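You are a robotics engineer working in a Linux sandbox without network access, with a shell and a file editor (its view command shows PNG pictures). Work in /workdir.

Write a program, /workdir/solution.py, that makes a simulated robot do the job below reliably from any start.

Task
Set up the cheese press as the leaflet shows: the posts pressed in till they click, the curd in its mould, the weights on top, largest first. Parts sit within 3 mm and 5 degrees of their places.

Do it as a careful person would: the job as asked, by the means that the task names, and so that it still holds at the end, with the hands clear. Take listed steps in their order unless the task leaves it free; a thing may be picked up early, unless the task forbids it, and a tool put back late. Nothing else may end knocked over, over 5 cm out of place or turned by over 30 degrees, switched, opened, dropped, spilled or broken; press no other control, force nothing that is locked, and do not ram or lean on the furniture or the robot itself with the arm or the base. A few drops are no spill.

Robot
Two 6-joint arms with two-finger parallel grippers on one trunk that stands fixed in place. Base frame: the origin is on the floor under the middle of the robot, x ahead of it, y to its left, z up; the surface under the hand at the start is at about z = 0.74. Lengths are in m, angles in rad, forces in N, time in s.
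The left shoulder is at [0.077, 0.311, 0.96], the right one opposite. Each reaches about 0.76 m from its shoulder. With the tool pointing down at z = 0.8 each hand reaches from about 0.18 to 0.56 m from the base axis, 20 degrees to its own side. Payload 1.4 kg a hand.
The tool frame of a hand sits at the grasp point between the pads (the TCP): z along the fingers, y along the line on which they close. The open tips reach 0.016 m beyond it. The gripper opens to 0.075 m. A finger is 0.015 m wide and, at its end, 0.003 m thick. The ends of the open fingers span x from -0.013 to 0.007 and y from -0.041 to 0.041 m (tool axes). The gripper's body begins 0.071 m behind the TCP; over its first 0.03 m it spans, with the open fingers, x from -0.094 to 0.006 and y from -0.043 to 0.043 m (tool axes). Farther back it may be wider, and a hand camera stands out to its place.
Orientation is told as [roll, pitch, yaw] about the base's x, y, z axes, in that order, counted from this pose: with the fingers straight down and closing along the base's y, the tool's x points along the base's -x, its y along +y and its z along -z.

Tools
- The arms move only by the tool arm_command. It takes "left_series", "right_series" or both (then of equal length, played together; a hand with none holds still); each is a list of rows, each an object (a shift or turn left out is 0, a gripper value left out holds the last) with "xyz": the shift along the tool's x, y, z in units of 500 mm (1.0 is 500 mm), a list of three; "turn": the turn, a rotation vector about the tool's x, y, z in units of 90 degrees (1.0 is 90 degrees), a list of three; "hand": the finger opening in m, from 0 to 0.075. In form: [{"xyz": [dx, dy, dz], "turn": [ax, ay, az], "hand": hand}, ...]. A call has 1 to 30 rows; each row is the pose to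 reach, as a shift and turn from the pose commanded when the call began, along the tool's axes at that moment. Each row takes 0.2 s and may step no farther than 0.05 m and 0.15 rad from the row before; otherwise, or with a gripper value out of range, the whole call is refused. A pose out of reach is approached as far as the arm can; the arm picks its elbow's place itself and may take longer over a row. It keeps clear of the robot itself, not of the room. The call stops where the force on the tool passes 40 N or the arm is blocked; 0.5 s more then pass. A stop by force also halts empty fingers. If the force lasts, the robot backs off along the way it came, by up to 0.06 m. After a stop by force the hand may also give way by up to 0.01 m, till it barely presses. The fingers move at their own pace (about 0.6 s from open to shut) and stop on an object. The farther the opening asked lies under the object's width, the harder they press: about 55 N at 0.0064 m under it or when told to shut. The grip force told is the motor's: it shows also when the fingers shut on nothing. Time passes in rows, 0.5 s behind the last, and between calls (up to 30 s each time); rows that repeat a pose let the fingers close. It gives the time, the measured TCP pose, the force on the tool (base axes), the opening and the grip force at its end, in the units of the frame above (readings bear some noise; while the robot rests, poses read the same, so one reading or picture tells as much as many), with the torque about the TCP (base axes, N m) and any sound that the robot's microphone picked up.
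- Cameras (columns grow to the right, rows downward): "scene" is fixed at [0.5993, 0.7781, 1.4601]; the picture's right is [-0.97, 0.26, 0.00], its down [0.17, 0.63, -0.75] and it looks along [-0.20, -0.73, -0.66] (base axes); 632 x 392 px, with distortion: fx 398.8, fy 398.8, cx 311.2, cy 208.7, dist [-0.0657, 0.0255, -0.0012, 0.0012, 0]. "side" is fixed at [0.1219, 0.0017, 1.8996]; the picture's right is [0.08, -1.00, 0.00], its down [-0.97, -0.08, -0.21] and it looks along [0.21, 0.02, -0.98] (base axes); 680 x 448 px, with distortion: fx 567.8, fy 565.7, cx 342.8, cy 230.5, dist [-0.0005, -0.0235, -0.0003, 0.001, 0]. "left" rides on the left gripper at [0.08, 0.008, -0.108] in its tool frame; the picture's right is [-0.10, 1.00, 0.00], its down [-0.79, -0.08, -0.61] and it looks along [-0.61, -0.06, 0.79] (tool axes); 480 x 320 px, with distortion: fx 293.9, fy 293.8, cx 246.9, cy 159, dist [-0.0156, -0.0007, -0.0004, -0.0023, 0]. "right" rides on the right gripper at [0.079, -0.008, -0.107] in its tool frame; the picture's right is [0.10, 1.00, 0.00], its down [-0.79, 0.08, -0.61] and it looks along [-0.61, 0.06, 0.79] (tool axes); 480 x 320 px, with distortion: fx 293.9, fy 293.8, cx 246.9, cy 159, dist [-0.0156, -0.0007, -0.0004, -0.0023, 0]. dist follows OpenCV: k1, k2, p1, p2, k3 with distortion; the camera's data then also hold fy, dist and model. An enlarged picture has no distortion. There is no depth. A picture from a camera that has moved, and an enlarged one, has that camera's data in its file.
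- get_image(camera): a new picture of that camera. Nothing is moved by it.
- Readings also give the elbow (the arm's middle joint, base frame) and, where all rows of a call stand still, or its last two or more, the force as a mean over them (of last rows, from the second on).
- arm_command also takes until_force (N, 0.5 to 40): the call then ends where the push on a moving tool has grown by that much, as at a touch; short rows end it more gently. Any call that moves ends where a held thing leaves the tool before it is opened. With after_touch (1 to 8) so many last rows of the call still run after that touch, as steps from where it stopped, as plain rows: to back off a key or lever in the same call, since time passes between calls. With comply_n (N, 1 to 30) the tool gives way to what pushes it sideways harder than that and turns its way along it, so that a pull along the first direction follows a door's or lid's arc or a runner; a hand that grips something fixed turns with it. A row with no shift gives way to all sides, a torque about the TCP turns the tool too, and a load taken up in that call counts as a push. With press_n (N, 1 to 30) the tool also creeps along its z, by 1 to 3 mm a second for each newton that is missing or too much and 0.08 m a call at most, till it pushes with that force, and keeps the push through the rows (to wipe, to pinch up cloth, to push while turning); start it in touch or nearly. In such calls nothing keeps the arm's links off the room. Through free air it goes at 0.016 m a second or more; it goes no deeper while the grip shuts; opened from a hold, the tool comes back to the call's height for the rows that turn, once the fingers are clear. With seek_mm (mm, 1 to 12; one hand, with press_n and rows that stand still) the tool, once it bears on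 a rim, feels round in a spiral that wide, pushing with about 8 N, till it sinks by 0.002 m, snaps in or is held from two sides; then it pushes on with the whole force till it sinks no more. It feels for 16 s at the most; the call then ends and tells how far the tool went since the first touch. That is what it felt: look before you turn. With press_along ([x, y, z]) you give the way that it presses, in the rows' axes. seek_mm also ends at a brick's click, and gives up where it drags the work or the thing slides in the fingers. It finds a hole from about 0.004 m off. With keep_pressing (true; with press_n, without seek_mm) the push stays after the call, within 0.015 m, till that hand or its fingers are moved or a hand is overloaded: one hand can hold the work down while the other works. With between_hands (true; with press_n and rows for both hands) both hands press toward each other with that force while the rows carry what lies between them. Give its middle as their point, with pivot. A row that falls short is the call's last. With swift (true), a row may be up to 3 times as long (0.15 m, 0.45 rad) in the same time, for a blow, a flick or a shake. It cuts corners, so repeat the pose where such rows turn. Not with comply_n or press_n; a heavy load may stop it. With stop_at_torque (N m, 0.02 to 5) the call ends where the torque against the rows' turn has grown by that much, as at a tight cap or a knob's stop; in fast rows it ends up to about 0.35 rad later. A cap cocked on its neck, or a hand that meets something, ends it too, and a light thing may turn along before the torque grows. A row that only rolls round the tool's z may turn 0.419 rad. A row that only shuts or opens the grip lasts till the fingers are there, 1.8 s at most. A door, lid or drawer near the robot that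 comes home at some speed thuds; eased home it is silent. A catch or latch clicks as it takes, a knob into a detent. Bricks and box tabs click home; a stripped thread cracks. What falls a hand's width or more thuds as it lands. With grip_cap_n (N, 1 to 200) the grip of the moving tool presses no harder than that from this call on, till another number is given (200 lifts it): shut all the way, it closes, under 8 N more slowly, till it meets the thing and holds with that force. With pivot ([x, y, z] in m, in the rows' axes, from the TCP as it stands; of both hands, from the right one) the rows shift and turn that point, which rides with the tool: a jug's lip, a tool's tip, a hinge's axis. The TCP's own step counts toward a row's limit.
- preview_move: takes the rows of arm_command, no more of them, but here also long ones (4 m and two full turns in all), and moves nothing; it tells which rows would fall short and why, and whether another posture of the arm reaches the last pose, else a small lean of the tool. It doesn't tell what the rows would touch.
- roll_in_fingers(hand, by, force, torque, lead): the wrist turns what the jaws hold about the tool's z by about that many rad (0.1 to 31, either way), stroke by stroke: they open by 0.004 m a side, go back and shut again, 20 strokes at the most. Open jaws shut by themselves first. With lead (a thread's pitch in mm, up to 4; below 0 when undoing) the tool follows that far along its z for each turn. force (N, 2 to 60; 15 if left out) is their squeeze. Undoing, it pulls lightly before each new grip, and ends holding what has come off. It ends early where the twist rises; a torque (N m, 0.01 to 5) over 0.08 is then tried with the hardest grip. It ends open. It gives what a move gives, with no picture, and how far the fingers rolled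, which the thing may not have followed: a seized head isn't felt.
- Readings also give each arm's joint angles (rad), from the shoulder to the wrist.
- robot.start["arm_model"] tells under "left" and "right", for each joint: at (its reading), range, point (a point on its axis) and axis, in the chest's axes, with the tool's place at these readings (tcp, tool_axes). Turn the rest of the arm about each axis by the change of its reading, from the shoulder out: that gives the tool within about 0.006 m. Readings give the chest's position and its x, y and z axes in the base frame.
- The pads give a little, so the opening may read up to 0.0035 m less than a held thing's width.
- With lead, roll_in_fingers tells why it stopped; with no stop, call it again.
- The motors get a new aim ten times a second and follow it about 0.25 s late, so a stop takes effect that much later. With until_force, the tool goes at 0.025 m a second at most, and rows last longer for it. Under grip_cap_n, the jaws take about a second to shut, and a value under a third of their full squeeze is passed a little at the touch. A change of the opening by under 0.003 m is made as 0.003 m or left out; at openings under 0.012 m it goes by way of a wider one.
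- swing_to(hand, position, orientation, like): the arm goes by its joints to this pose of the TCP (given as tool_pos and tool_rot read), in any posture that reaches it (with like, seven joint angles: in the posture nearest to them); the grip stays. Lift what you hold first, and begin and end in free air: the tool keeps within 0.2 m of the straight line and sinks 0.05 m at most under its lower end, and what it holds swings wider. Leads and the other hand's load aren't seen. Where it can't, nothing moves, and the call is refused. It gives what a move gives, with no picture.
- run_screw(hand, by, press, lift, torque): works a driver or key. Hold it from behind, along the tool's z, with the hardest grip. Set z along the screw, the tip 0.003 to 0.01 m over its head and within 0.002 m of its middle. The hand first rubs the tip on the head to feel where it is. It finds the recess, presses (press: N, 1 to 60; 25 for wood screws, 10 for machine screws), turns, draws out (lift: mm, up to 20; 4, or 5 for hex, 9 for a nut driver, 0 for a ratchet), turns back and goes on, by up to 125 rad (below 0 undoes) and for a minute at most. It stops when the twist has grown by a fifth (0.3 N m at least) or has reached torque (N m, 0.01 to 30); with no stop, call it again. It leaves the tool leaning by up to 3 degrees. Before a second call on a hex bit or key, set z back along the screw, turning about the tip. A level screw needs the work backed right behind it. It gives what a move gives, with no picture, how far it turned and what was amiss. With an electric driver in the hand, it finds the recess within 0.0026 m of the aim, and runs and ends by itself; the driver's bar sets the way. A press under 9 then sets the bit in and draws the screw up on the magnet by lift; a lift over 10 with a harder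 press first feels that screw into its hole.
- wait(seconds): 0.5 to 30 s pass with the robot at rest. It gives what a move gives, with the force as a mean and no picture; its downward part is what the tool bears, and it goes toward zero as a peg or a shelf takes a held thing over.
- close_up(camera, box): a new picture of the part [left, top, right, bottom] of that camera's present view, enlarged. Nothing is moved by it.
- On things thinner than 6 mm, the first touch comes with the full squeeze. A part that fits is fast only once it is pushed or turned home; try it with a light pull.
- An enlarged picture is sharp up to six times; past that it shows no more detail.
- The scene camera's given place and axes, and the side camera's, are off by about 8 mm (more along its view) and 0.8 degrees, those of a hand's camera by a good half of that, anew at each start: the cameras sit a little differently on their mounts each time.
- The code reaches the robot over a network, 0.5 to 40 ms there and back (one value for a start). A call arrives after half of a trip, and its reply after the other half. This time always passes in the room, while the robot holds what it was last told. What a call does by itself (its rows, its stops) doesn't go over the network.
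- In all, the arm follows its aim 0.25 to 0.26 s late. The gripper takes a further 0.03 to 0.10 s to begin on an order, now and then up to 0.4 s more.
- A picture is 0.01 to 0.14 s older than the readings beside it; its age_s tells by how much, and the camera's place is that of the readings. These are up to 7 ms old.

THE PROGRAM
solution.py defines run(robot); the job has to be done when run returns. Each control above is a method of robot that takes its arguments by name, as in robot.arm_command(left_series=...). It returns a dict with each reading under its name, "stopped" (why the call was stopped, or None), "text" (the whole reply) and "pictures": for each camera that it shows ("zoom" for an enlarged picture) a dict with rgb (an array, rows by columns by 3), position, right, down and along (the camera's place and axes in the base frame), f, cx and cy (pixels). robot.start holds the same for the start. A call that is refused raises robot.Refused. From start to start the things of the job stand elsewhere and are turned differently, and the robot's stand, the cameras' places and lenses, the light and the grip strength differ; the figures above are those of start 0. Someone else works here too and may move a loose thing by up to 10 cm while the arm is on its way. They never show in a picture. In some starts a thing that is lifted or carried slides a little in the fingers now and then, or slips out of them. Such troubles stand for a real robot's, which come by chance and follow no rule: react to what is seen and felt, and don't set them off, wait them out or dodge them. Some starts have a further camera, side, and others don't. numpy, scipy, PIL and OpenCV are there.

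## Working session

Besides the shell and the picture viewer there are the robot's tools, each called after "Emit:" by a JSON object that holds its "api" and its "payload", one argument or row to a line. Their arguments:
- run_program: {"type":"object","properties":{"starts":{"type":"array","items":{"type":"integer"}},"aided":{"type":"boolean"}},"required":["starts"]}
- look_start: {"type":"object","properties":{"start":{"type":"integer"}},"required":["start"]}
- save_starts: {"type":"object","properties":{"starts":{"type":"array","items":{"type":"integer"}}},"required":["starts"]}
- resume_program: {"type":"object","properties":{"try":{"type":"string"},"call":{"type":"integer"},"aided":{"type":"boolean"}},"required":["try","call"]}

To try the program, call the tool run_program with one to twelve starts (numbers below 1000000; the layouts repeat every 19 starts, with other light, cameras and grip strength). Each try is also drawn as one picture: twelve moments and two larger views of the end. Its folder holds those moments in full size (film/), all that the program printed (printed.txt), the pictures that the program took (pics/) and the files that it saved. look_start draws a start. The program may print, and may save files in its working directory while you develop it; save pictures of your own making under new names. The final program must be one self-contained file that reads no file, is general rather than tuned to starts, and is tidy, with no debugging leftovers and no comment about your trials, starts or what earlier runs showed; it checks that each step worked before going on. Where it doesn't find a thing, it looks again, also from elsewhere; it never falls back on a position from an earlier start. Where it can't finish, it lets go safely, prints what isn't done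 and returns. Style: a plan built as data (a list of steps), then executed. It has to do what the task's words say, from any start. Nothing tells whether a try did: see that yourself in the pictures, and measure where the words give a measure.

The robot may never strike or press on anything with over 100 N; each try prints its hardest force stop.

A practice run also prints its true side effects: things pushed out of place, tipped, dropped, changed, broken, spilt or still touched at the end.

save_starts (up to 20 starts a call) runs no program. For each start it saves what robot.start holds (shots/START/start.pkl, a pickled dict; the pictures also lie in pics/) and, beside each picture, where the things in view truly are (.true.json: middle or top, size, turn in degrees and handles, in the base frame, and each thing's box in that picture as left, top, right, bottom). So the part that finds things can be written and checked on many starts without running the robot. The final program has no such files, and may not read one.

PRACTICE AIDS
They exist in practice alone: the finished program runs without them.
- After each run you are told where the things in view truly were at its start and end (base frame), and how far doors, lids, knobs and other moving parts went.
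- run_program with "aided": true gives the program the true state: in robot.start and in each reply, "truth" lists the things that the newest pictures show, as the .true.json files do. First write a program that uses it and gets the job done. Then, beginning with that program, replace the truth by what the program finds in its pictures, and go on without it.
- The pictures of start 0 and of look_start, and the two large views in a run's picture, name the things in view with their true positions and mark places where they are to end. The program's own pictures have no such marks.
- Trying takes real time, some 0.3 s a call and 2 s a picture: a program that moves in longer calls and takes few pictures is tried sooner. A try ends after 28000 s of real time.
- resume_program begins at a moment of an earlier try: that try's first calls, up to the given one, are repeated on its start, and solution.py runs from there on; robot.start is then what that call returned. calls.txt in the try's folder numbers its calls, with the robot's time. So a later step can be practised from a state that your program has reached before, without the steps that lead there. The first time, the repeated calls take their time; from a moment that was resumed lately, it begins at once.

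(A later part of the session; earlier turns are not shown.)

Emit:
{"api": "run_program", "payload": {
  "starts": [77,79,82,83,85,86,87,90,91,92,93,94],
  "aided": true
}}

```text
start 77: the program ran to its end; ended at 132 s after 81 calls; force stops 0; side effects: none; picture: runs/017_start77/film.png
truly, at the start (base frame, m): cheese press base middle [0.284, 0.072, 0.757], turned 159.0 degrees; whey dish middle [0.277, 0.272, 0.76], turned -93.0 degrees; cheese mould middle [0.381, 0.248, 0.777], turned -93.0 degrees; round of curd middle [0.48, 0.508, 0.758], turned -87.0 degrees; follower middle [0.273, 0.418, 0.762], turned -10.0 degrees; pusher block middle [0.379, 0.326, 0.765], turned -179.0 degrees; pressing plate middle [0.441, -0.311, 0.799], turned -60.0 degrees; large press weight middle [0.213, -0.237, 0.76], turned -152.0 degrees; middle press weight middle [0.245, -0.33, 0.762], turned -82.0 degrees; small press weight middle [0.276, -0.138, 0.762], turned 39.0 degrees; press post middle [0.471, 0.416, 0.818], turned -93.0 degrees; press post middle [0.467, 0.356, 0.818], turned -93.0 degrees; press post middle [0.464, 0.296, 0.818], turned -93.0 degrees; press post middle [0.46, 0.236, 0.818], turned -93.0 degrees; right cheese board middle [0.363, -0.215, 0.744], turned -90.0 degrees; left cheese board middle [0.361, 0.332, 0.755], turned -93.0 degrees
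truly, at the end (base frame, m): cheese press base middle [0.284, 0.072, 0.757], turned 159.0 degrees; whey dish middle [0.277, 0.272, 0.76], turned -93.0 degrees; cheese mould middle [0.381, 0.248, 0.777], turned -93.0 degrees; round of curd middle [0.48, 0.508, 0.758], turned -87.0 degrees; follower middle [0.273, 0.418, 0.762], turned -10.0 degrees; pusher block middle [0.379, 0.326, 0.765], turned -179.0 degrees; pressing plate middle [0.441, -0.311, 0.799], turned -60.0 degrees; large press weight middle [0.213, -0.237, 0.76], turned -152.0 degrees; middle press weight middle [0.245, -0.33, 0.762], turned -82.0 degrees; small press weight middle [0.276, -0.138, 0.762], turned 39.0 degrees; press post middle [0.471, 0.416, 0.818], turned -93.0 degrees; press post middle [0.467, 0.356, 0.818], turned -93.0 degrees; press post middle [0.464, 0.296, 0.818], turned -93.0 degrees; press post middle [0.46, 0.236, 0.818], turned -93.0 degrees; left cheese board middle [0.361, 0.332, 0.755], turned -93.0 degrees; right cheese board middle [0.363, -0.215, 0.744], turned -90.0 degrees
Stopped: a pose was out of the right arm's reach. Not done: put the dish in its place; put the mould in its place; put the curd in its place; put the follower in its place; put the pusher in its place; put post 1 in its place; press post 1 in till it clicks; put post 2 in its place; press post 2 in till it clicks; put post 3 in its place; press post 3 in till it clicks; put post 4 in its place; press post 4 in till it clicks; put the plate in its place; put the large weight in its place; put the middle weight in its place; put the small weight in its place
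calls 81 real 119 cpu 6

start 79: the program ran to its end; ended at 862 s after 597 calls; force stops 2, the hardest at 48 N; side effects: cp post1 is still touched; picture: runs/017_start79/film.png
truly, at the start (base frame, m): cheese press base middle [0.359, -0.107, 0.757], turned -119.0 degrees; whey dish middle [0.325, 0.115, 0.76], turned -90.0 degrees; cheese mould middle [0.43, 0.097, 0.777], turned -90.0 degrees; round of curd middle [0.49, 0.322, 0.764], turned 174.0 degrees; follower middle [0.322, 0.287, 0.762], turned 14.0 degrees; pusher block middle [0.413, 0.188, 0.765], turned 149.0 degrees; pressing plate middle [0.468, -0.383, 0.799], turned -91.0 degrees; large press weight middle [0.245, -0.432, 0.758], turned 71.0 degrees; middle press weight middle [0.329, -0.47, 0.762], turned -91.0 degrees; small press weight middle [0.333, -0.288, 0.762], turned -91.0 degrees; press post middle [0.51, 0.27, 0.818], turned -90.0 degrees; press post middle [0.51, 0.21, 0.818], turned -90.0 degrees; press post middle [0.51, 0.15, 0.818], turned -90.0 degrees; press post middle [0.51, 0.09, 0.818], turned -90.0 degrees; right cheese board middle [0.406, -0.382, 0.744], turned -91.0 degrees; left cheese board middle [0.405, 0.18, 0.755], turned -90.0 degrees
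truly, at the end (base frame, m): cheese press base middle [0.358, -0.104, 0.757], turned -121.0 degrees; whey dish middle [0.357, -0.104, 0.78], turned -120.0 degrees; cheese mould middle [0.364, -0.092, 0.81], turned -163.0 degrees; round of curd middle [0.362, -0.095, 0.806], turned 138.0 degrees; follower middle [0.416, -0.041, 0.792], turned 59.0 degrees; pusher block middle [0.405, -0.036, 0.79], turned -114.0 degrees; pressing plate middle [0.468, -0.383, 0.799], turned -91.0 degrees; large press weight middle [0.245, -0.432, 0.758], turned 71.0 degrees; middle press weight middle [0.329, -0.47, 0.762], turned -91.0 degrees; small press weight middle [0.333, -0.288, 0.762], turned -91.0 degrees; press post middle [0.539, 0.29, 0.819], turned -97.0 degrees; press post middle [0.243, 0.41, 0.972], turned -51.0 degrees; press post middle [0.445, -0.06, 0.825], turned -120.0 degrees; press post middle [0.361, -0.201, 0.825], turned -142.0 degrees; right cheese board middle [0.406, -0.382, 0.744], turned -91.0 degrees; left cheese board middle [0.435, 0.198, 0.755], turned -89.0 degrees
the dish: it is not where it was
post 3: it does not go into its place
post 3: it is caught on the way down
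post 3: the right arm finds no free way
post 3: the left arm was stopped
post 3: the left arm was stopped
post 3: a pose was out of the left arm's reach
post 3: a pose was out of the left arm's reach
Stopped: 7 tries have failed. Not done: put post 3 in its place; press post 3 in till it clicks; put post 4 in its place; press post 4 in till it clicks; put the plate in its place; put the large weight in its place; put the middle weight in its place; put the small weight in its place
calls 597 real 1163 cpu 105

start 82: the program ran to its end; ended at 1080 s after 778 calls; force stops 0; side effects: none; picture: runs/017_start82/film.png
truly, at the start (base frame, m): cheese press base middle [0.525, 0.01, 0.757], turned -90.0 degrees; whey dish middle [0.374, 0.139, 0.758], turned 160.0 degrees; cheese mould middle [0.53, 0.197, 0.777], turned -90.0 degrees; round of curd middle [0.53, 0.422, 0.764], turned -112.0 degrees; follower middle [0.453, 0.378, 0.762], turned -179.0 degrees; pusher block middle [0.518, 0.269, 0.765], turned 150.0 degrees; pressing plate middle [0.574, -0.262, 0.799], turned -91.0 degrees; large press weight middle [0.437, -0.256, 0.762], turned -91.0 degrees; middle press weight middle [0.348, -0.322, 0.758], turned -140.0 degrees; small press weight middle [0.439, -0.167, 0.762], turned -91.0 degrees; press post middle [0.61, 0.37, 0.818], turned -90.0 degrees; press post middle [0.61, 0.31, 0.818], turned -90.0 degrees; press post middle [0.61, 0.25, 0.818], turned -90.0 degrees; press post middle [0.61, 0.19, 0.818], turned -90.0 degrees; right cheese board middle [0.512, -0.261, 0.744], turned -91.0 degrees; left cheese board middle [0.505, 0.28, 0.755], turned -90.0 degrees
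truly, at the end (base frame, m): cheese press base middle [0.525, 0.01, 0.757], turned -90.0 degrees; whey dish middle [0.525, 0.01, 0.78], turned -127.0 degrees; cheese mould middle [0.526, 0.011, 0.801], turned -115.0 degrees; round of curd middle [0.526, 0.012, 0.795], turned -165.0 degrees; follower middle [0.527, 0.01, 0.827], turned 142.0 degrees; pusher block middle [0.526, 0.01, 0.838], turned 120.0 degrees; pressing plate middle [0.527, 0.011, 0.904], turned -90.0 degrees; large press weight middle [0.527, 0.012, 0.881], turned -63.0 degrees; middle press weight middle [0.526, 0.012, 0.908], turned -59.0 degrees; small press weight middle [0.526, 0.012, 0.934], turned -77.0 degrees; press post middle [0.473, 0.092, 0.825], turned -123.0 degrees; press post middle [0.473, -0.072, 0.825], turned -136.0 degrees; press post middle [0.577, 0.092, 0.825], turned -104.0 degrees; press post middle [0.577, -0.072, 0.825], turned -126.0 degrees; left cheese board middle [0.505, 0.28, 0.755], turned -90.0 degrees; right cheese board middle [0.512, -0.261, 0.744], turned -91.0 degrees
post 1: it is caught on the way down
post 1: it is caught on the way down
post 4: it is caught on the way down
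calls 778 real 1369 cpu 110

start 83: the program ran to its end; ended at 954 s after 688 calls; force stops 0; side effects: none; picture: runs/017_start83/film.png
truly, at the start (base frame, m): cheese press base middle [0.425, 0.01, 0.757], turned -90.0 degrees; whey dish middle [0.279, 0.196, 0.76], turned -143.0 degrees; cheese mould middle [0.43, 0.197, 0.777], turned -90.0 degrees; round of curd middle [0.517, 0.457, 0.758], turned 70.0 degrees; follower middle [0.294, 0.394, 0.762], turned 140.0 degrees; pusher block middle [0.418, 0.268, 0.765], turned 87.0 degrees; pressing plate middle [0.506, -0.341, 0.799], turned -112.0 degrees; large press weight middle [0.297, -0.271, 0.762], turned -132.0 degrees; middle press weight middle [0.319, -0.377, 0.762], turned -67.0 degrees; small press weight middle [0.327, -0.128, 0.76], turned 82.0 degrees; press post middle [0.51, 0.37, 0.818], turned -90.0 degrees; press post middle [0.51, 0.31, 0.818], turned -90.0 degrees; press post middle [0.51, 0.25, 0.818], turned -90.0 degrees; press post middle [0.51, 0.19, 0.818], turned -90.0 degrees; left cheese board middle [0.405, 0.28, 0.755], turned -90.0 degrees; right cheese board middle [0.416, -0.262, 0.744], turned -89.0 degrees
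truly, at the end (base frame, m): cheese press base middle [0.425, 0.01, 0.757], turned -90.0 degrees; whey dish middle [0.425, 0.009, 0.78], turned -151.0 degrees; cheese mould middle [0.426, 0.009, 0.801], turned -102.0 degrees; round of curd middle [0.428, 0.009, 0.795], turned 106.0 degrees; follower middle [0.426, 0.01, 0.827], turned 65.0 degrees; pusher block middle [0.426, 0.01, 0.838], turned 56.0 degrees; pressing plate middle [0.425, 0.011, 0.904], turned -90.0 degrees; large press weight middle [0.425, 0.011, 0.881], turned -132.0 degrees; middle press weight middle [0.425, 0.011, 0.908], turned -6.0 degrees; small press weight middle [0.425, 0.012, 0.934], turned 53.0 degrees; press post middle [0.373, 0.092, 0.825], turned -139.0 degrees; press post middle [0.477, 0.092, 0.825], turned -116.0 degrees; press post middle [0.373, -0.072, 0.825], turned -136.0 degrees; press post middle [0.477, -0.072, 0.825], turned -127.0 degrees; left cheese board middle [0.405, 0.28, 0.755], turned -90.0 degrees; right cheese board middle [0.416, -0.262, 0.744], turned -89.0 degrees
the mould: it slipped out of the left hand
post 1: it does not sit as it should
calls 688 real 1171 cpu 106

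start 85: the program ran to its end; ended at 129 s after 81 calls; force stops 0; side effects: none; picture: runs/017_start85/film.png
truly, at the start (base frame, m): cheese press base middle [0.298, 0.077, 0.757], turned -84.0 degrees; whey dish middle [0.239, 0.26, 0.76], turned -12.0 degrees; cheese mould middle [0.383, 0.344, 0.777], turned -123.0 degrees; round of curd middle [0.471, 0.503, 0.758], turned -109.0 degrees; follower middle [0.27, 0.383, 0.762], turned 26.0 degrees; pusher block middle [0.197, 0.381, 0.761], turned -104.0 degrees; pressing plate middle [0.433, -0.307, 0.799], turned 114.0 degrees; large press weight middle [0.268, -0.194, 0.762], turned 146.0 degrees; middle press weight middle [0.205, -0.288, 0.76], turned 117.0 degrees; small press weight middle [0.27, -0.075, 0.759], turned 95.0 degrees; press post middle [0.46, 0.42, 0.818], turned -90.0 degrees; press post middle [0.46, 0.36, 0.818], turned -90.0 degrees; press post middle [0.46, 0.3, 0.818], turned -90.0 degrees; press post middle [0.46, 0.24, 0.818], turned -90.0 degrees; right cheese board middle [0.355, -0.21, 0.744], turned -90.0 degrees; left cheese board middle [0.355, 0.33, 0.755], turned -90.0 degrees
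truly, at the end (base frame, m): cheese press base middle [0.298, 0.077, 0.757], turned -84.0 degrees; whey dish middle [0.239, 0.26, 0.76], turned -12.0 degrees; cheese mould middle [0.383, 0.344, 0.777], turned -123.0 degrees; round of curd middle [0.471, 0.503, 0.758], turned -109.0 degrees; follower middle [0.27, 0.383, 0.762], turned 26.0 degrees; pusher block middle [0.197, 0.381, 0.761], turned -104.0 degrees; pressing plate middle [0.433, -0.307, 0.799], turned 114.0 degrees; large press weight middle [0.268, -0.194, 0.762], turned 146.0 degrees; middle press weight middle [0.205, -0.288, 0.76], turned 117.0 degrees; small press weight middle [0.27, -0.075, 0.759], turned 95.0 degrees; press post middle [0.46, 0.42, 0.818], turned -90.0 degrees; press post middle [0.46, 0.36, 0.818], turned -90.0 degrees; press post middle [0.46, 0.3, 0.818], turned -90.0 degrees; press post middle [0.46, 0.24, 0.818], turned -90.0 degrees; left cheese board middle [0.355, 0.33, 0.755], turned -90.0 degrees; right cheese board middle [0.355, -0.21, 0.744], turned -90.0 degrees
Stopped: a pose was out of the right arm's reach. Not done: put the dish in its place; put the mould in its place; put the curd in its place; put the follower in its place; put the pusher in its place; put post 1 in its place; press post 1 in till it clicks; put post 2 in its place; press post 2 in till it clicks; put post 3 in its place; press post 3 in till it clicks; put post 4 in its place; press post 4 in till it clicks; put the plate in its place; put the large weight in its place; put the middle weight in its place; put the small weight in its place
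calls 81 real 116 cpu 6

start 86: the program ran to its end; ended at 995 s after 718 calls; force stops 0; side effects: none; picture: runs/017_start86/film.png
truly, at the start (base frame, m): cheese press base middle [0.437, 0.054, 0.757], turned 152.0 degrees; whey dish middle [0.346, 0.27, 0.76], turned 110.0 degrees; cheese mould middle [0.453, 0.271, 0.777], turned -176.0 degrees; round of curd middle [0.546, 0.511, 0.758], turned -68.0 degrees; follower middle [0.337, 0.416, 0.762], turned 12.0 degrees; pusher block middle [0.48, 0.335, 0.765], turned -90.0 degrees; pressing plate middle [0.56, -0.284, 0.799], turned 63.0 degrees; large press weight middle [0.341, -0.224, 0.762], turned 17.0 degrees; middle press weight middle [0.32, -0.311, 0.762], turned -35.0 degrees; small press weight middle [0.384, -0.143, 0.762], turned -102.0 degrees; press post middle [0.56, 0.42, 0.818], turned -90.0 degrees; press post middle [0.56, 0.36, 0.818], turned -90.0 degrees; press post middle [0.56, 0.3, 0.818], turned -90.0 degrees; press post middle [0.56, 0.24, 0.818], turned -90.0 degrees; right cheese board middle [0.455, -0.21, 0.744], turned -90.0 degrees; left cheese board middle [0.455, 0.33, 0.755], turned -90.0 degrees
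truly, at the end (base frame, m): cheese press base middle [0.438, 0.054, 0.757], turned 152.0 degrees; whey dish middle [0.438, 0.053, 0.78], turned 86.0 degrees; cheese mould middle [0.439, 0.053, 0.801], turned 152.0 degrees; round of curd middle [0.441, 0.053, 0.795], turned -126.0 degrees; follower middle [0.438, 0.053, 0.827], turned -38.0 degrees; pusher block middle [0.437, 0.053, 0.838], turned -118.0 degrees; pressing plate middle [0.437, 0.055, 0.904], turned 152.0 degrees; large press weight middle [0.436, 0.055, 0.881], turned 44.0 degrees; middle press weight middle [0.437, 0.055, 0.908], turned 29.0 degrees; small press weight middle [0.437, 0.055, 0.934], turned -85.0 degrees; press post middle [0.389, 0.138, 0.825], turned -125.0 degrees; press post middle [0.341, 0.046, 0.825], turned -133.0 degrees; press post middle [0.534, 0.062, 0.825], turned -117.0 degrees; press post middle [0.486, -0.031, 0.825], turned -124.0 degrees; left cheese board middle [0.455, 0.33, 0.755], turned -90.0 degrees; right cheese board middle [0.455, -0.21, 0.744], turned -90.0 degrees
post 3: it is caught on the way down
calls 718 real 1234 cpu 103

start 87: the program ran to its end; ended at 1076 s after 783 calls; force stops 0; side effects: none; picture: runs/017_start87/film.png
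truly, at the start (base frame, m): cheese press base middle [0.456, 0.015, 0.757], turned 102.0 degrees; whey dish middle [0.353, 0.205, 0.76], turned -91.0 degrees; cheese mould middle [0.496, 0.212, 0.777], turned -41.0 degrees; round of curd middle [0.553, 0.458, 0.758], turned 102.0 degrees; follower middle [0.425, 0.361, 0.762], turned -110.0 degrees; pusher block middle [0.317, 0.39, 0.765], turned 89.0 degrees; pressing plate middle [0.567, -0.351, 0.799], turned -111.0 degrees; large press weight middle [0.373, -0.283, 0.762], turned 81.0 degrees; middle press weight middle [0.308, -0.395, 0.759], turned 73.0 degrees; small press weight middle [0.387, -0.167, 0.762], turned -94.0 degrees; press post middle [0.56, 0.37, 0.818], turned -90.0 degrees; press post middle [0.56, 0.31, 0.818], turned -90.0 degrees; press post middle [0.56, 0.25, 0.818], turned -90.0 degrees; press post middle [0.56, 0.19, 0.818], turned -90.0 degrees; right cheese board middle [0.456, -0.264, 0.744], turned -94.0 degrees; left cheese board middle [0.455, 0.28, 0.755], turned -90.0 degrees
truly, at the end (base frame, m): cheese press base middle [0.456, 0.015, 0.757], turned 102.0 degrees; whey dish middle [0.456, 0.014, 0.78], turned -105.0 degrees; cheese mould middle [0.457, 0.015, 0.801], turned -66.0 degrees; round of curd middle [0.458, 0.016, 0.795], turned 36.0 degrees; follower middle [0.457, 0.015, 0.827], turned -150.0 degrees; pusher block middle [0.458, 0.015, 0.838], turned 29.0 degrees; pressing plate middle [0.456, 0.016, 0.904], turned -78.0 degrees; large press weight middle [0.455, 0.016, 0.881], turned 118.0 degrees; middle press weight middle [0.456, 0.015, 0.908], turned -179.0 degrees; small press weight middle [0.455, 0.017, 0.934], turned -63.0 degrees; press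 post middle [0.388, 0.084, 0.825], turned 108.0 degrees; press post middle [0.49, 0.106, 0.825], turned -116.0 degrees; press post middle [0.422, -0.076, 0.825], turned -132.0 degrees; press post middle [0.524, -0.055, 0.825], turned -114.0 degrees; left cheese board middle [0.455, 0.28, 0.755], turned -90.0 degrees; right cheese board middle [0.456, -0.264, 0.744], turned -94.0 degrees
post 4: it does not go into its place
calls 783 real 1319 cpu 108

start 90: the program ran to its end; ended at 98 s after 65 calls; force stops 0; side effects: none; picture: runs/017_start90/film.png
truly, at the start (base frame, m): cheese press base middle [0.308, -0.029, 0.757], turned 161.0 degrees; whey dish middle [0.275, 0.165, 0.76], turned -90.0 degrees; cheese mould middle [0.38, 0.147, 0.777], turned -90.0 degrees; round of curd middle [0.502, 0.396, 0.758], turned 10.0 degrees; follower middle [0.274, 0.332, 0.762], turned -177.0 degrees; pusher block middle [0.407, 0.259, 0.765], turned 8.0 degrees; pressing plate middle [0.467, -0.384, 0.799], turned -148.0 degrees; large press weight middle [0.293, -0.292, 0.762], turned 147.0 degrees; middle press weight middle [0.221, -0.374, 0.762], turned 80.0 degrees; small press weight middle [0.28, -0.218, 0.762], turned -90.0 degrees; press post middle [0.46, 0.32, 0.818], turned -90.0 degrees; press post middle [0.46, 0.26, 0.818], turned -90.0 degrees; press post middle [0.46, 0.2, 0.818], turned -90.0 degrees; press post middle [0.46, 0.14, 0.818], turned -90.0 degrees; right cheese board middle [0.355, -0.31, 0.744], turned -90.0 degrees; left cheese board middle [0.355, 0.23, 0.755], turned -90.0 degrees
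truly, at the end (base frame, m): cheese press base middle [0.308, -0.029, 0.757], turned 161.0 degrees; whey dish middle [0.275, 0.165, 0.76], turned -90.0 degrees; cheese mould middle [0.38, 0.147, 0.777], turned -90.0 degrees; round of curd middle [0.502, 0.396, 0.758], turned 10.0 degrees; follower middle [0.274, 0.332, 0.762], turned -177.0 degrees; pusher block middle [0.407, 0.259, 0.765], turned 8.0 degrees; pressing plate middle [0.467, -0.384, 0.799], turned -148.0 degrees; large press weight middle [0.293, -0.292, 0.762], turned 147.0 degrees; middle press weight middle [0.221, -0.374, 0.762], turned 80.0 degrees; small press weight middle [0.28, -0.218, 0.762], turned -90.0 degrees; press post middle [0.46, 0.32, 0.818], turned -90.0 degrees; press post middle [0.46, 0.26, 0.818], turned -90.0 degrees; press post middle [0.46, 0.2, 0.818], turned -90.0 degrees; press post middle [0.46, 0.14, 0.818], turned -90.0 degrees; right cheese board middle [0.355, -0.31, 0.744], turned -90.0 degrees; left cheese board middle [0.355, 0.23, 0.755], turned -90.0 degrees
Stopped: a pose was out of the left arm's reach. Not done: put the dish in its place; put the mould in its place; put the curd in its place; put the follower in its place; put the pusher in its place; put post 1 in its place; press post 1 in till it clicks; put post 2 in its place; press post 2 in till it clicks; put post 3 in its place; press post 3 in till it clicks; put post 4 in its place; press post 4 in till it clicks; put the plate in its place; put the large weight in its place; put the middle weight in its place; put the small weight in its place
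calls 65 real 89 cpu 5

start 91: the program ran to its end; ended at 1039 s after 727 calls; force stops 0; side effects: none; picture: runs/017_start91/film.png
truly, at the start (base frame, m): cheese press base middle [0.433, 0.111, 0.757], turned 164.0 degrees; whey dish middle [0.326, 0.316, 0.76], turned 61.0 degrees; cheese mould middle [0.486, 0.347, 0.777], turned 64.0 degrees; round of curd middle [0.565, 0.557, 0.758], turned 176.0 degrees; follower middle [0.38, 0.455, 0.762], turned -90.0 degrees; pusher block middle [0.439, 0.457, 0.765], turned 2.0 degrees; pressing plate middle [0.518, -0.172, 0.799], turned -93.0 degrees; large press weight middle [0.381, -0.163, 0.762], turned -93.0 degrees; middle press weight middle [0.305, -0.27, 0.761], turned 39.0 degrees; small press weight middle [0.393, -0.088, 0.762], turned -5.0 degrees; press post middle [0.56, 0.47, 0.818], turned -90.0 degrees; press post middle [0.56, 0.41, 0.818], turned -90.0 degrees; press post middle [0.56, 0.35, 0.818], turned -90.0 degrees; press post middle [0.56, 0.29, 0.818], turned -90.0 degrees; right cheese board middle [0.456, -0.169, 0.744], turned -93.0 degrees; left cheese board middle [0.455, 0.38, 0.755], turned -90.0 degrees
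truly, at the end (base frame, m): cheese press base middle [0.433, 0.111, 0.757], turned 164.0 degrees; whey dish middle [0.433, 0.111, 0.78], turned 31.0 degrees; cheese mould middle [0.433, 0.112, 0.801], turned 30.0 degrees; round of curd middle [0.433, 0.112, 0.795], turned 170.0 degrees; follower middle [0.433, 0.111, 0.827], turned -140.0 degrees; pusher block middle [0.433, 0.11, 0.838], turned -51.0 degrees; pressing plate middle [0.434, 0.112, 0.904], turned -16.0 degrees; large press weight middle [0.433, 0.111, 0.881], turned -68.0 degrees; middle press weight middle [0.433, 0.113, 0.908], turned 145.0 degrees; small press weight middle [0.433, 0.112, 0.934], turned 4.0 degrees; press post middle [0.369, 0.185, 0.825], turned -134.0 degrees; press post middle [0.34, 0.085, 0.825], turned -144.0 degrees; press post middle [0.526, 0.138, 0.825], turned -112.0 degrees; press post middle [0.497, 0.038, 0.825], turned -121.0 degrees; left cheese board middle [0.455, 0.38, 0.755], turned -90.0 degrees; right cheese board middle [0.456, -0.169, 0.744], turned -93.0 degrees
post 4: it is caught on the way down
post 4: it is caught on the way down
calls 727 real 1303 cpu 108

start 92: the program ran to its end; ended at 603 s after 408 calls; force stops 0; side effects: none; picture: runs/017_start92/film.png
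truly, at the start (base frame, m): cheese press base middle [0.307, 0.114, 0.757], turned -148.0 degrees; whey dish middle [0.275, 0.315, 0.76], turned -90.0 degrees; cheese mould middle [0.38, 0.297, 0.777], turned -90.0 degrees; round of curd middle [0.38, 0.522, 0.764], turned 128.0 degrees; follower middle [0.288, 0.498, 0.762], turned 8.0 degrees; pusher block middle [0.198, 0.417, 0.761], turned -97.0 degrees; pressing plate middle [0.399, -0.26, 0.799], turned -2.0 degrees; large press weight middle [0.262, -0.166, 0.762], turned -95.0 degrees; middle press weight middle [0.203, -0.271, 0.762], turned 72.0 degrees; small press weight middle [0.27, -0.078, 0.762], turned -95.0 degrees; press post middle [0.46, 0.47, 0.818], turned -90.0 degrees; press post middle [0.46, 0.41, 0.818], turned -90.0 degrees; press post middle [0.46, 0.35, 0.818], turned -90.0 degrees; press post middle [0.46, 0.29, 0.818], turned -90.0 degrees; left cheese board middle [0.355, 0.38, 0.755], turned -90.0 degrees; right cheese board middle [0.336, -0.176, 0.744], turned -95.0 degrees
truly, at the end (base frame, m): cheese press base middle [0.307, 0.114, 0.757], turned -148.0 degrees; whey dish middle [0.307, 0.114, 0.78], turned -127.0 degrees; cheese mould middle [0.308, 0.115, 0.801], turned -136.0 degrees; round of curd middle [0.309, 0.116, 0.795], turned 45.0 degrees; follower middle [0.307, 0.114, 0.827], turned -80.0 degrees; pusher block middle [0.198, 0.417, 0.761], turned -97.0 degrees; pressing plate middle [0.399, -0.26, 0.799], turned -2.0 degrees; large press weight middle [0.262, -0.166, 0.762], turned -95.0 degrees; middle press weight middle [0.203, -0.271, 0.762], turned 72.0 degrees; small press weight middle [0.27, -0.078, 0.762], turned -95.0 degrees; press post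 middle [0.46, 0.47, 0.818], turned -90.0 degrees; press post middle [0.46, 0.41, 0.818], turned -90.0 degrees; press post middle [0.46, 0.35, 0.818], turned -90.0 degrees; press post middle [0.46, 0.29, 0.818], turned -90.0 degrees; left cheese board middle [0.355, 0.38, 0.755], turned -90.0 degrees; right cheese board middle [0.336, -0.176, 0.744], turned -95.0 degrees
the pusher: it is not seen well enough
Stopped: the pusher is not to be found. Not done: put the pusher in its place; put post 1 in its place; press post 1 in till it clicks; put post 2 in its place; press post 2 in till it clicks; put post 3 in its place; press post 3 in till it clicks; put post 4 in its place; press post 4 in till it clicks; put the plate in its place; put the large weight in its place; put the middle weight in its place; put the small weight in its place
calls 408 real 763 cpu 89

start 93: the program ran to its end; ended at 949 s after 659 calls; force stops 0; side effects: none; picture: runs/017_start93/film.png
truly, at the start (base frame, m): cheese press base middle [0.369, -0.095, 0.757], turned -21.0 degrees; whey dish middle [0.311, 0.12, 0.76], turned 41.0 degrees; cheese mould middle [0.437, 0.162, 0.777], turned -4.0 degrees; round of curd middle [0.463, 0.36, 0.758], turned 126.0 degrees; follower middle [0.382, 0.285, 0.762], turned 89.0 degrees; pusher block middle [0.254, 0.268, 0.762], turned 66.0 degrees; pressing plate middle [0.485, -0.401, 0.799], turned -180.0 degrees; large press weight middle [0.247, -0.366, 0.759], turned 155.0 degrees; middle press weight middle [0.283, -0.49, 0.759], turned 143.0 degrees; small press weight middle [0.336, -0.295, 0.762], turned -36.0 degrees; press post middle [0.51, 0.27, 0.818], turned -90.0 degrees; press post middle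 [0.51, 0.21, 0.818], turned -90.0 degrees; press post middle [0.51, 0.15, 0.818], turned -90.0 degrees; press post middle [0.51, 0.09, 0.818], turned -90.0 degrees; right cheese board middle [0.405, -0.352, 0.744], turned -91.0 degrees; left cheese board middle [0.405, 0.18, 0.755], turned -90.0 degrees
truly, at the end (base frame, m): cheese press base middle [0.369, -0.095, 0.757], turned -21.0 degrees; whey dish middle [0.37, -0.095, 0.78], turned 18.0 degrees; cheese mould middle [0.371, -0.095, 0.801], turned -23.0 degrees; round of curd middle [0.372, -0.096, 0.795], turned 54.0 degrees; follower middle [0.371, -0.094, 0.827], turned 7.0 degrees; pusher block middle [0.371, -0.094, 0.838], turned -23.0 degrees; pressing plate middle [0.369, -0.093, 0.904], turned 159.0 degrees; large press weight middle [0.369, -0.094, 0.881], turned -40.0 degrees; middle press weight middle [0.369, -0.093, 0.908], turned -120.0 degrees; small press weight middle [0.368, -0.093, 0.934], turned -5.0 degrees; press post middle [0.311, -0.017, 0.825], turned -141.0 degrees; press post middle [0.274, -0.114, 0.825], turned -136.0 degrees; press post middle [0.464, -0.076, 0.825], turned -116.0 degrees; press post middle [0.427, -0.173, 0.825], turned -119.0 degrees; right cheese board middle [0.405, -0.352, 0.744], turned -91.0 degrees; left cheese board middle [0.405, 0.18, 0.755], turned -90.0 degrees
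the pusher: a pose was out of the right arm's reach
the pusher: a pose was out of the right arm's reach
calls 659 real 1176 cpu 102

start 94: the program ran to its end; ended at 964 s after 689 calls; force stops 0; side effects: none; picture: runs/017_start94/film.png
truly, at the start (base frame, m): cheese press base middle [0.465, 0.008, 0.757], turned -82.0 degrees; whey dish middle [0.375, 0.215, 0.76], turned -90.0 degrees; cheese mould middle [0.488, 0.198, 0.777], turned 83.0 degrees; round of curd middle [0.516, 0.45, 0.758], turned 71.0 degrees; follower middle [0.344, 0.344, 0.762], turned -122.0 degrees; pusher block middle [0.48, 0.285, 0.765], turned -90.0 degrees; pressing plate middle [0.584, -0.324, 0.799], turned 15.0 degrees; large press weight middle [0.305, -0.269, 0.76], turned -3.0 degrees; middle press weight middle [0.364, -0.375, 0.762], turned 121.0 degrees; small press weight middle [0.375, -0.167, 0.762], turned -87.0 degrees; press post middle [0.56, 0.37, 0.818], turned -90.0 degrees; press post middle [0.56, 0.31, 0.818], turned -90.0 degrees; press post middle [0.56, 0.25, 0.818], turned -90.0 degrees; press post middle [0.56, 0.19, 0.818], turned -90.0 degrees; right cheese board middle [0.455, -0.255, 0.744], turned -87.0 degrees; left cheese board middle [0.455, 0.28, 0.755], turned -90.0 degrees
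truly, at the end (base frame, m): cheese press base middle [0.465, 0.008, 0.757], turned -82.0 degrees; whey dish middle [0.466, 0.007, 0.78], turned -111.0 degrees; cheese mould middle [0.467, 0.008, 0.801], turned 39.0 degrees; round of curd middle [0.467, 0.007, 0.795], turned 13.0 degrees; follower middle [0.466, 0.008, 0.827], turned -166.0 degrees; pusher block middle [0.465, 0.008, 0.838], turned -127.0 degrees; pressing plate middle [0.465, 0.01, 0.904], turned 98.0 degrees; large press weight middle [0.464, 0.01, 0.881], turned -10.0 degrees; middle press weight middle [0.465, 0.01, 0.908], turned 174.0 degrees; small press weight middle [0.464, 0.01, 0.934], turned -66.0 degrees; press post middle [0.402, 0.081, 0.825], turned -128.0 degrees; press post middle [0.505, 0.097, 0.825], turned -111.0 degrees; press post middle [0.426, -0.081, 0.825], turned -125.0 degrees; press post middle [0.528, -0.066, 0.825], turned -118.0 degrees; left cheese board middle [0.455, 0.28, 0.755], turned -90.0 degrees; right cheese board middle [0.455, -0.255, 0.744], turned -87.0 degrees
the small weight: it slipped out of the right hand
calls 689 real 1165 cpu 102
```

```bash
cd /workdir && for d in runs/017_*; do cp solution.py $d/sol.py; done; ls runs | tail -15; wc -l src/*.py; ls
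```

```text
014_start63
015_start63
016_start63
017_start77
017_start79
017_start82
017_start83
017_start85
017_start86
017_start87
017_start90
017_start91
017_start92
017_start93
017_start94
  107 src/a_head.py
  193 src/b_shapes.py
   75 src/c_parts.py
   55 src/d_kinematics.py
  215 src/e_vision.py
  171 src/f_arm.py
  212 src/g_find.py
   77 src/h_calibrate.py
  196 src/i_plan.py
  560 src/j_job.py
 1861 total
build.py
cal.pkl
core.py
dev.py
devlog.py
ed.py
exp1.py
exp2.py
exp3.py
exp4.py
fake.py
fits.pkl
kin.py
lay.py
mont.py
old
pics
replay.py
runs
shots
solution.py
src
start0
t1.py
t2.py
t3.py
t4.py
t5.py
tcal.py
tcal2.py
tcol.py
tcov.py
tfind.py
tfing.py
tjoint.py
tk.py
tl.py
tlag.py
tools_layout.py
tplan.py
v
v1.py
vis.py
```

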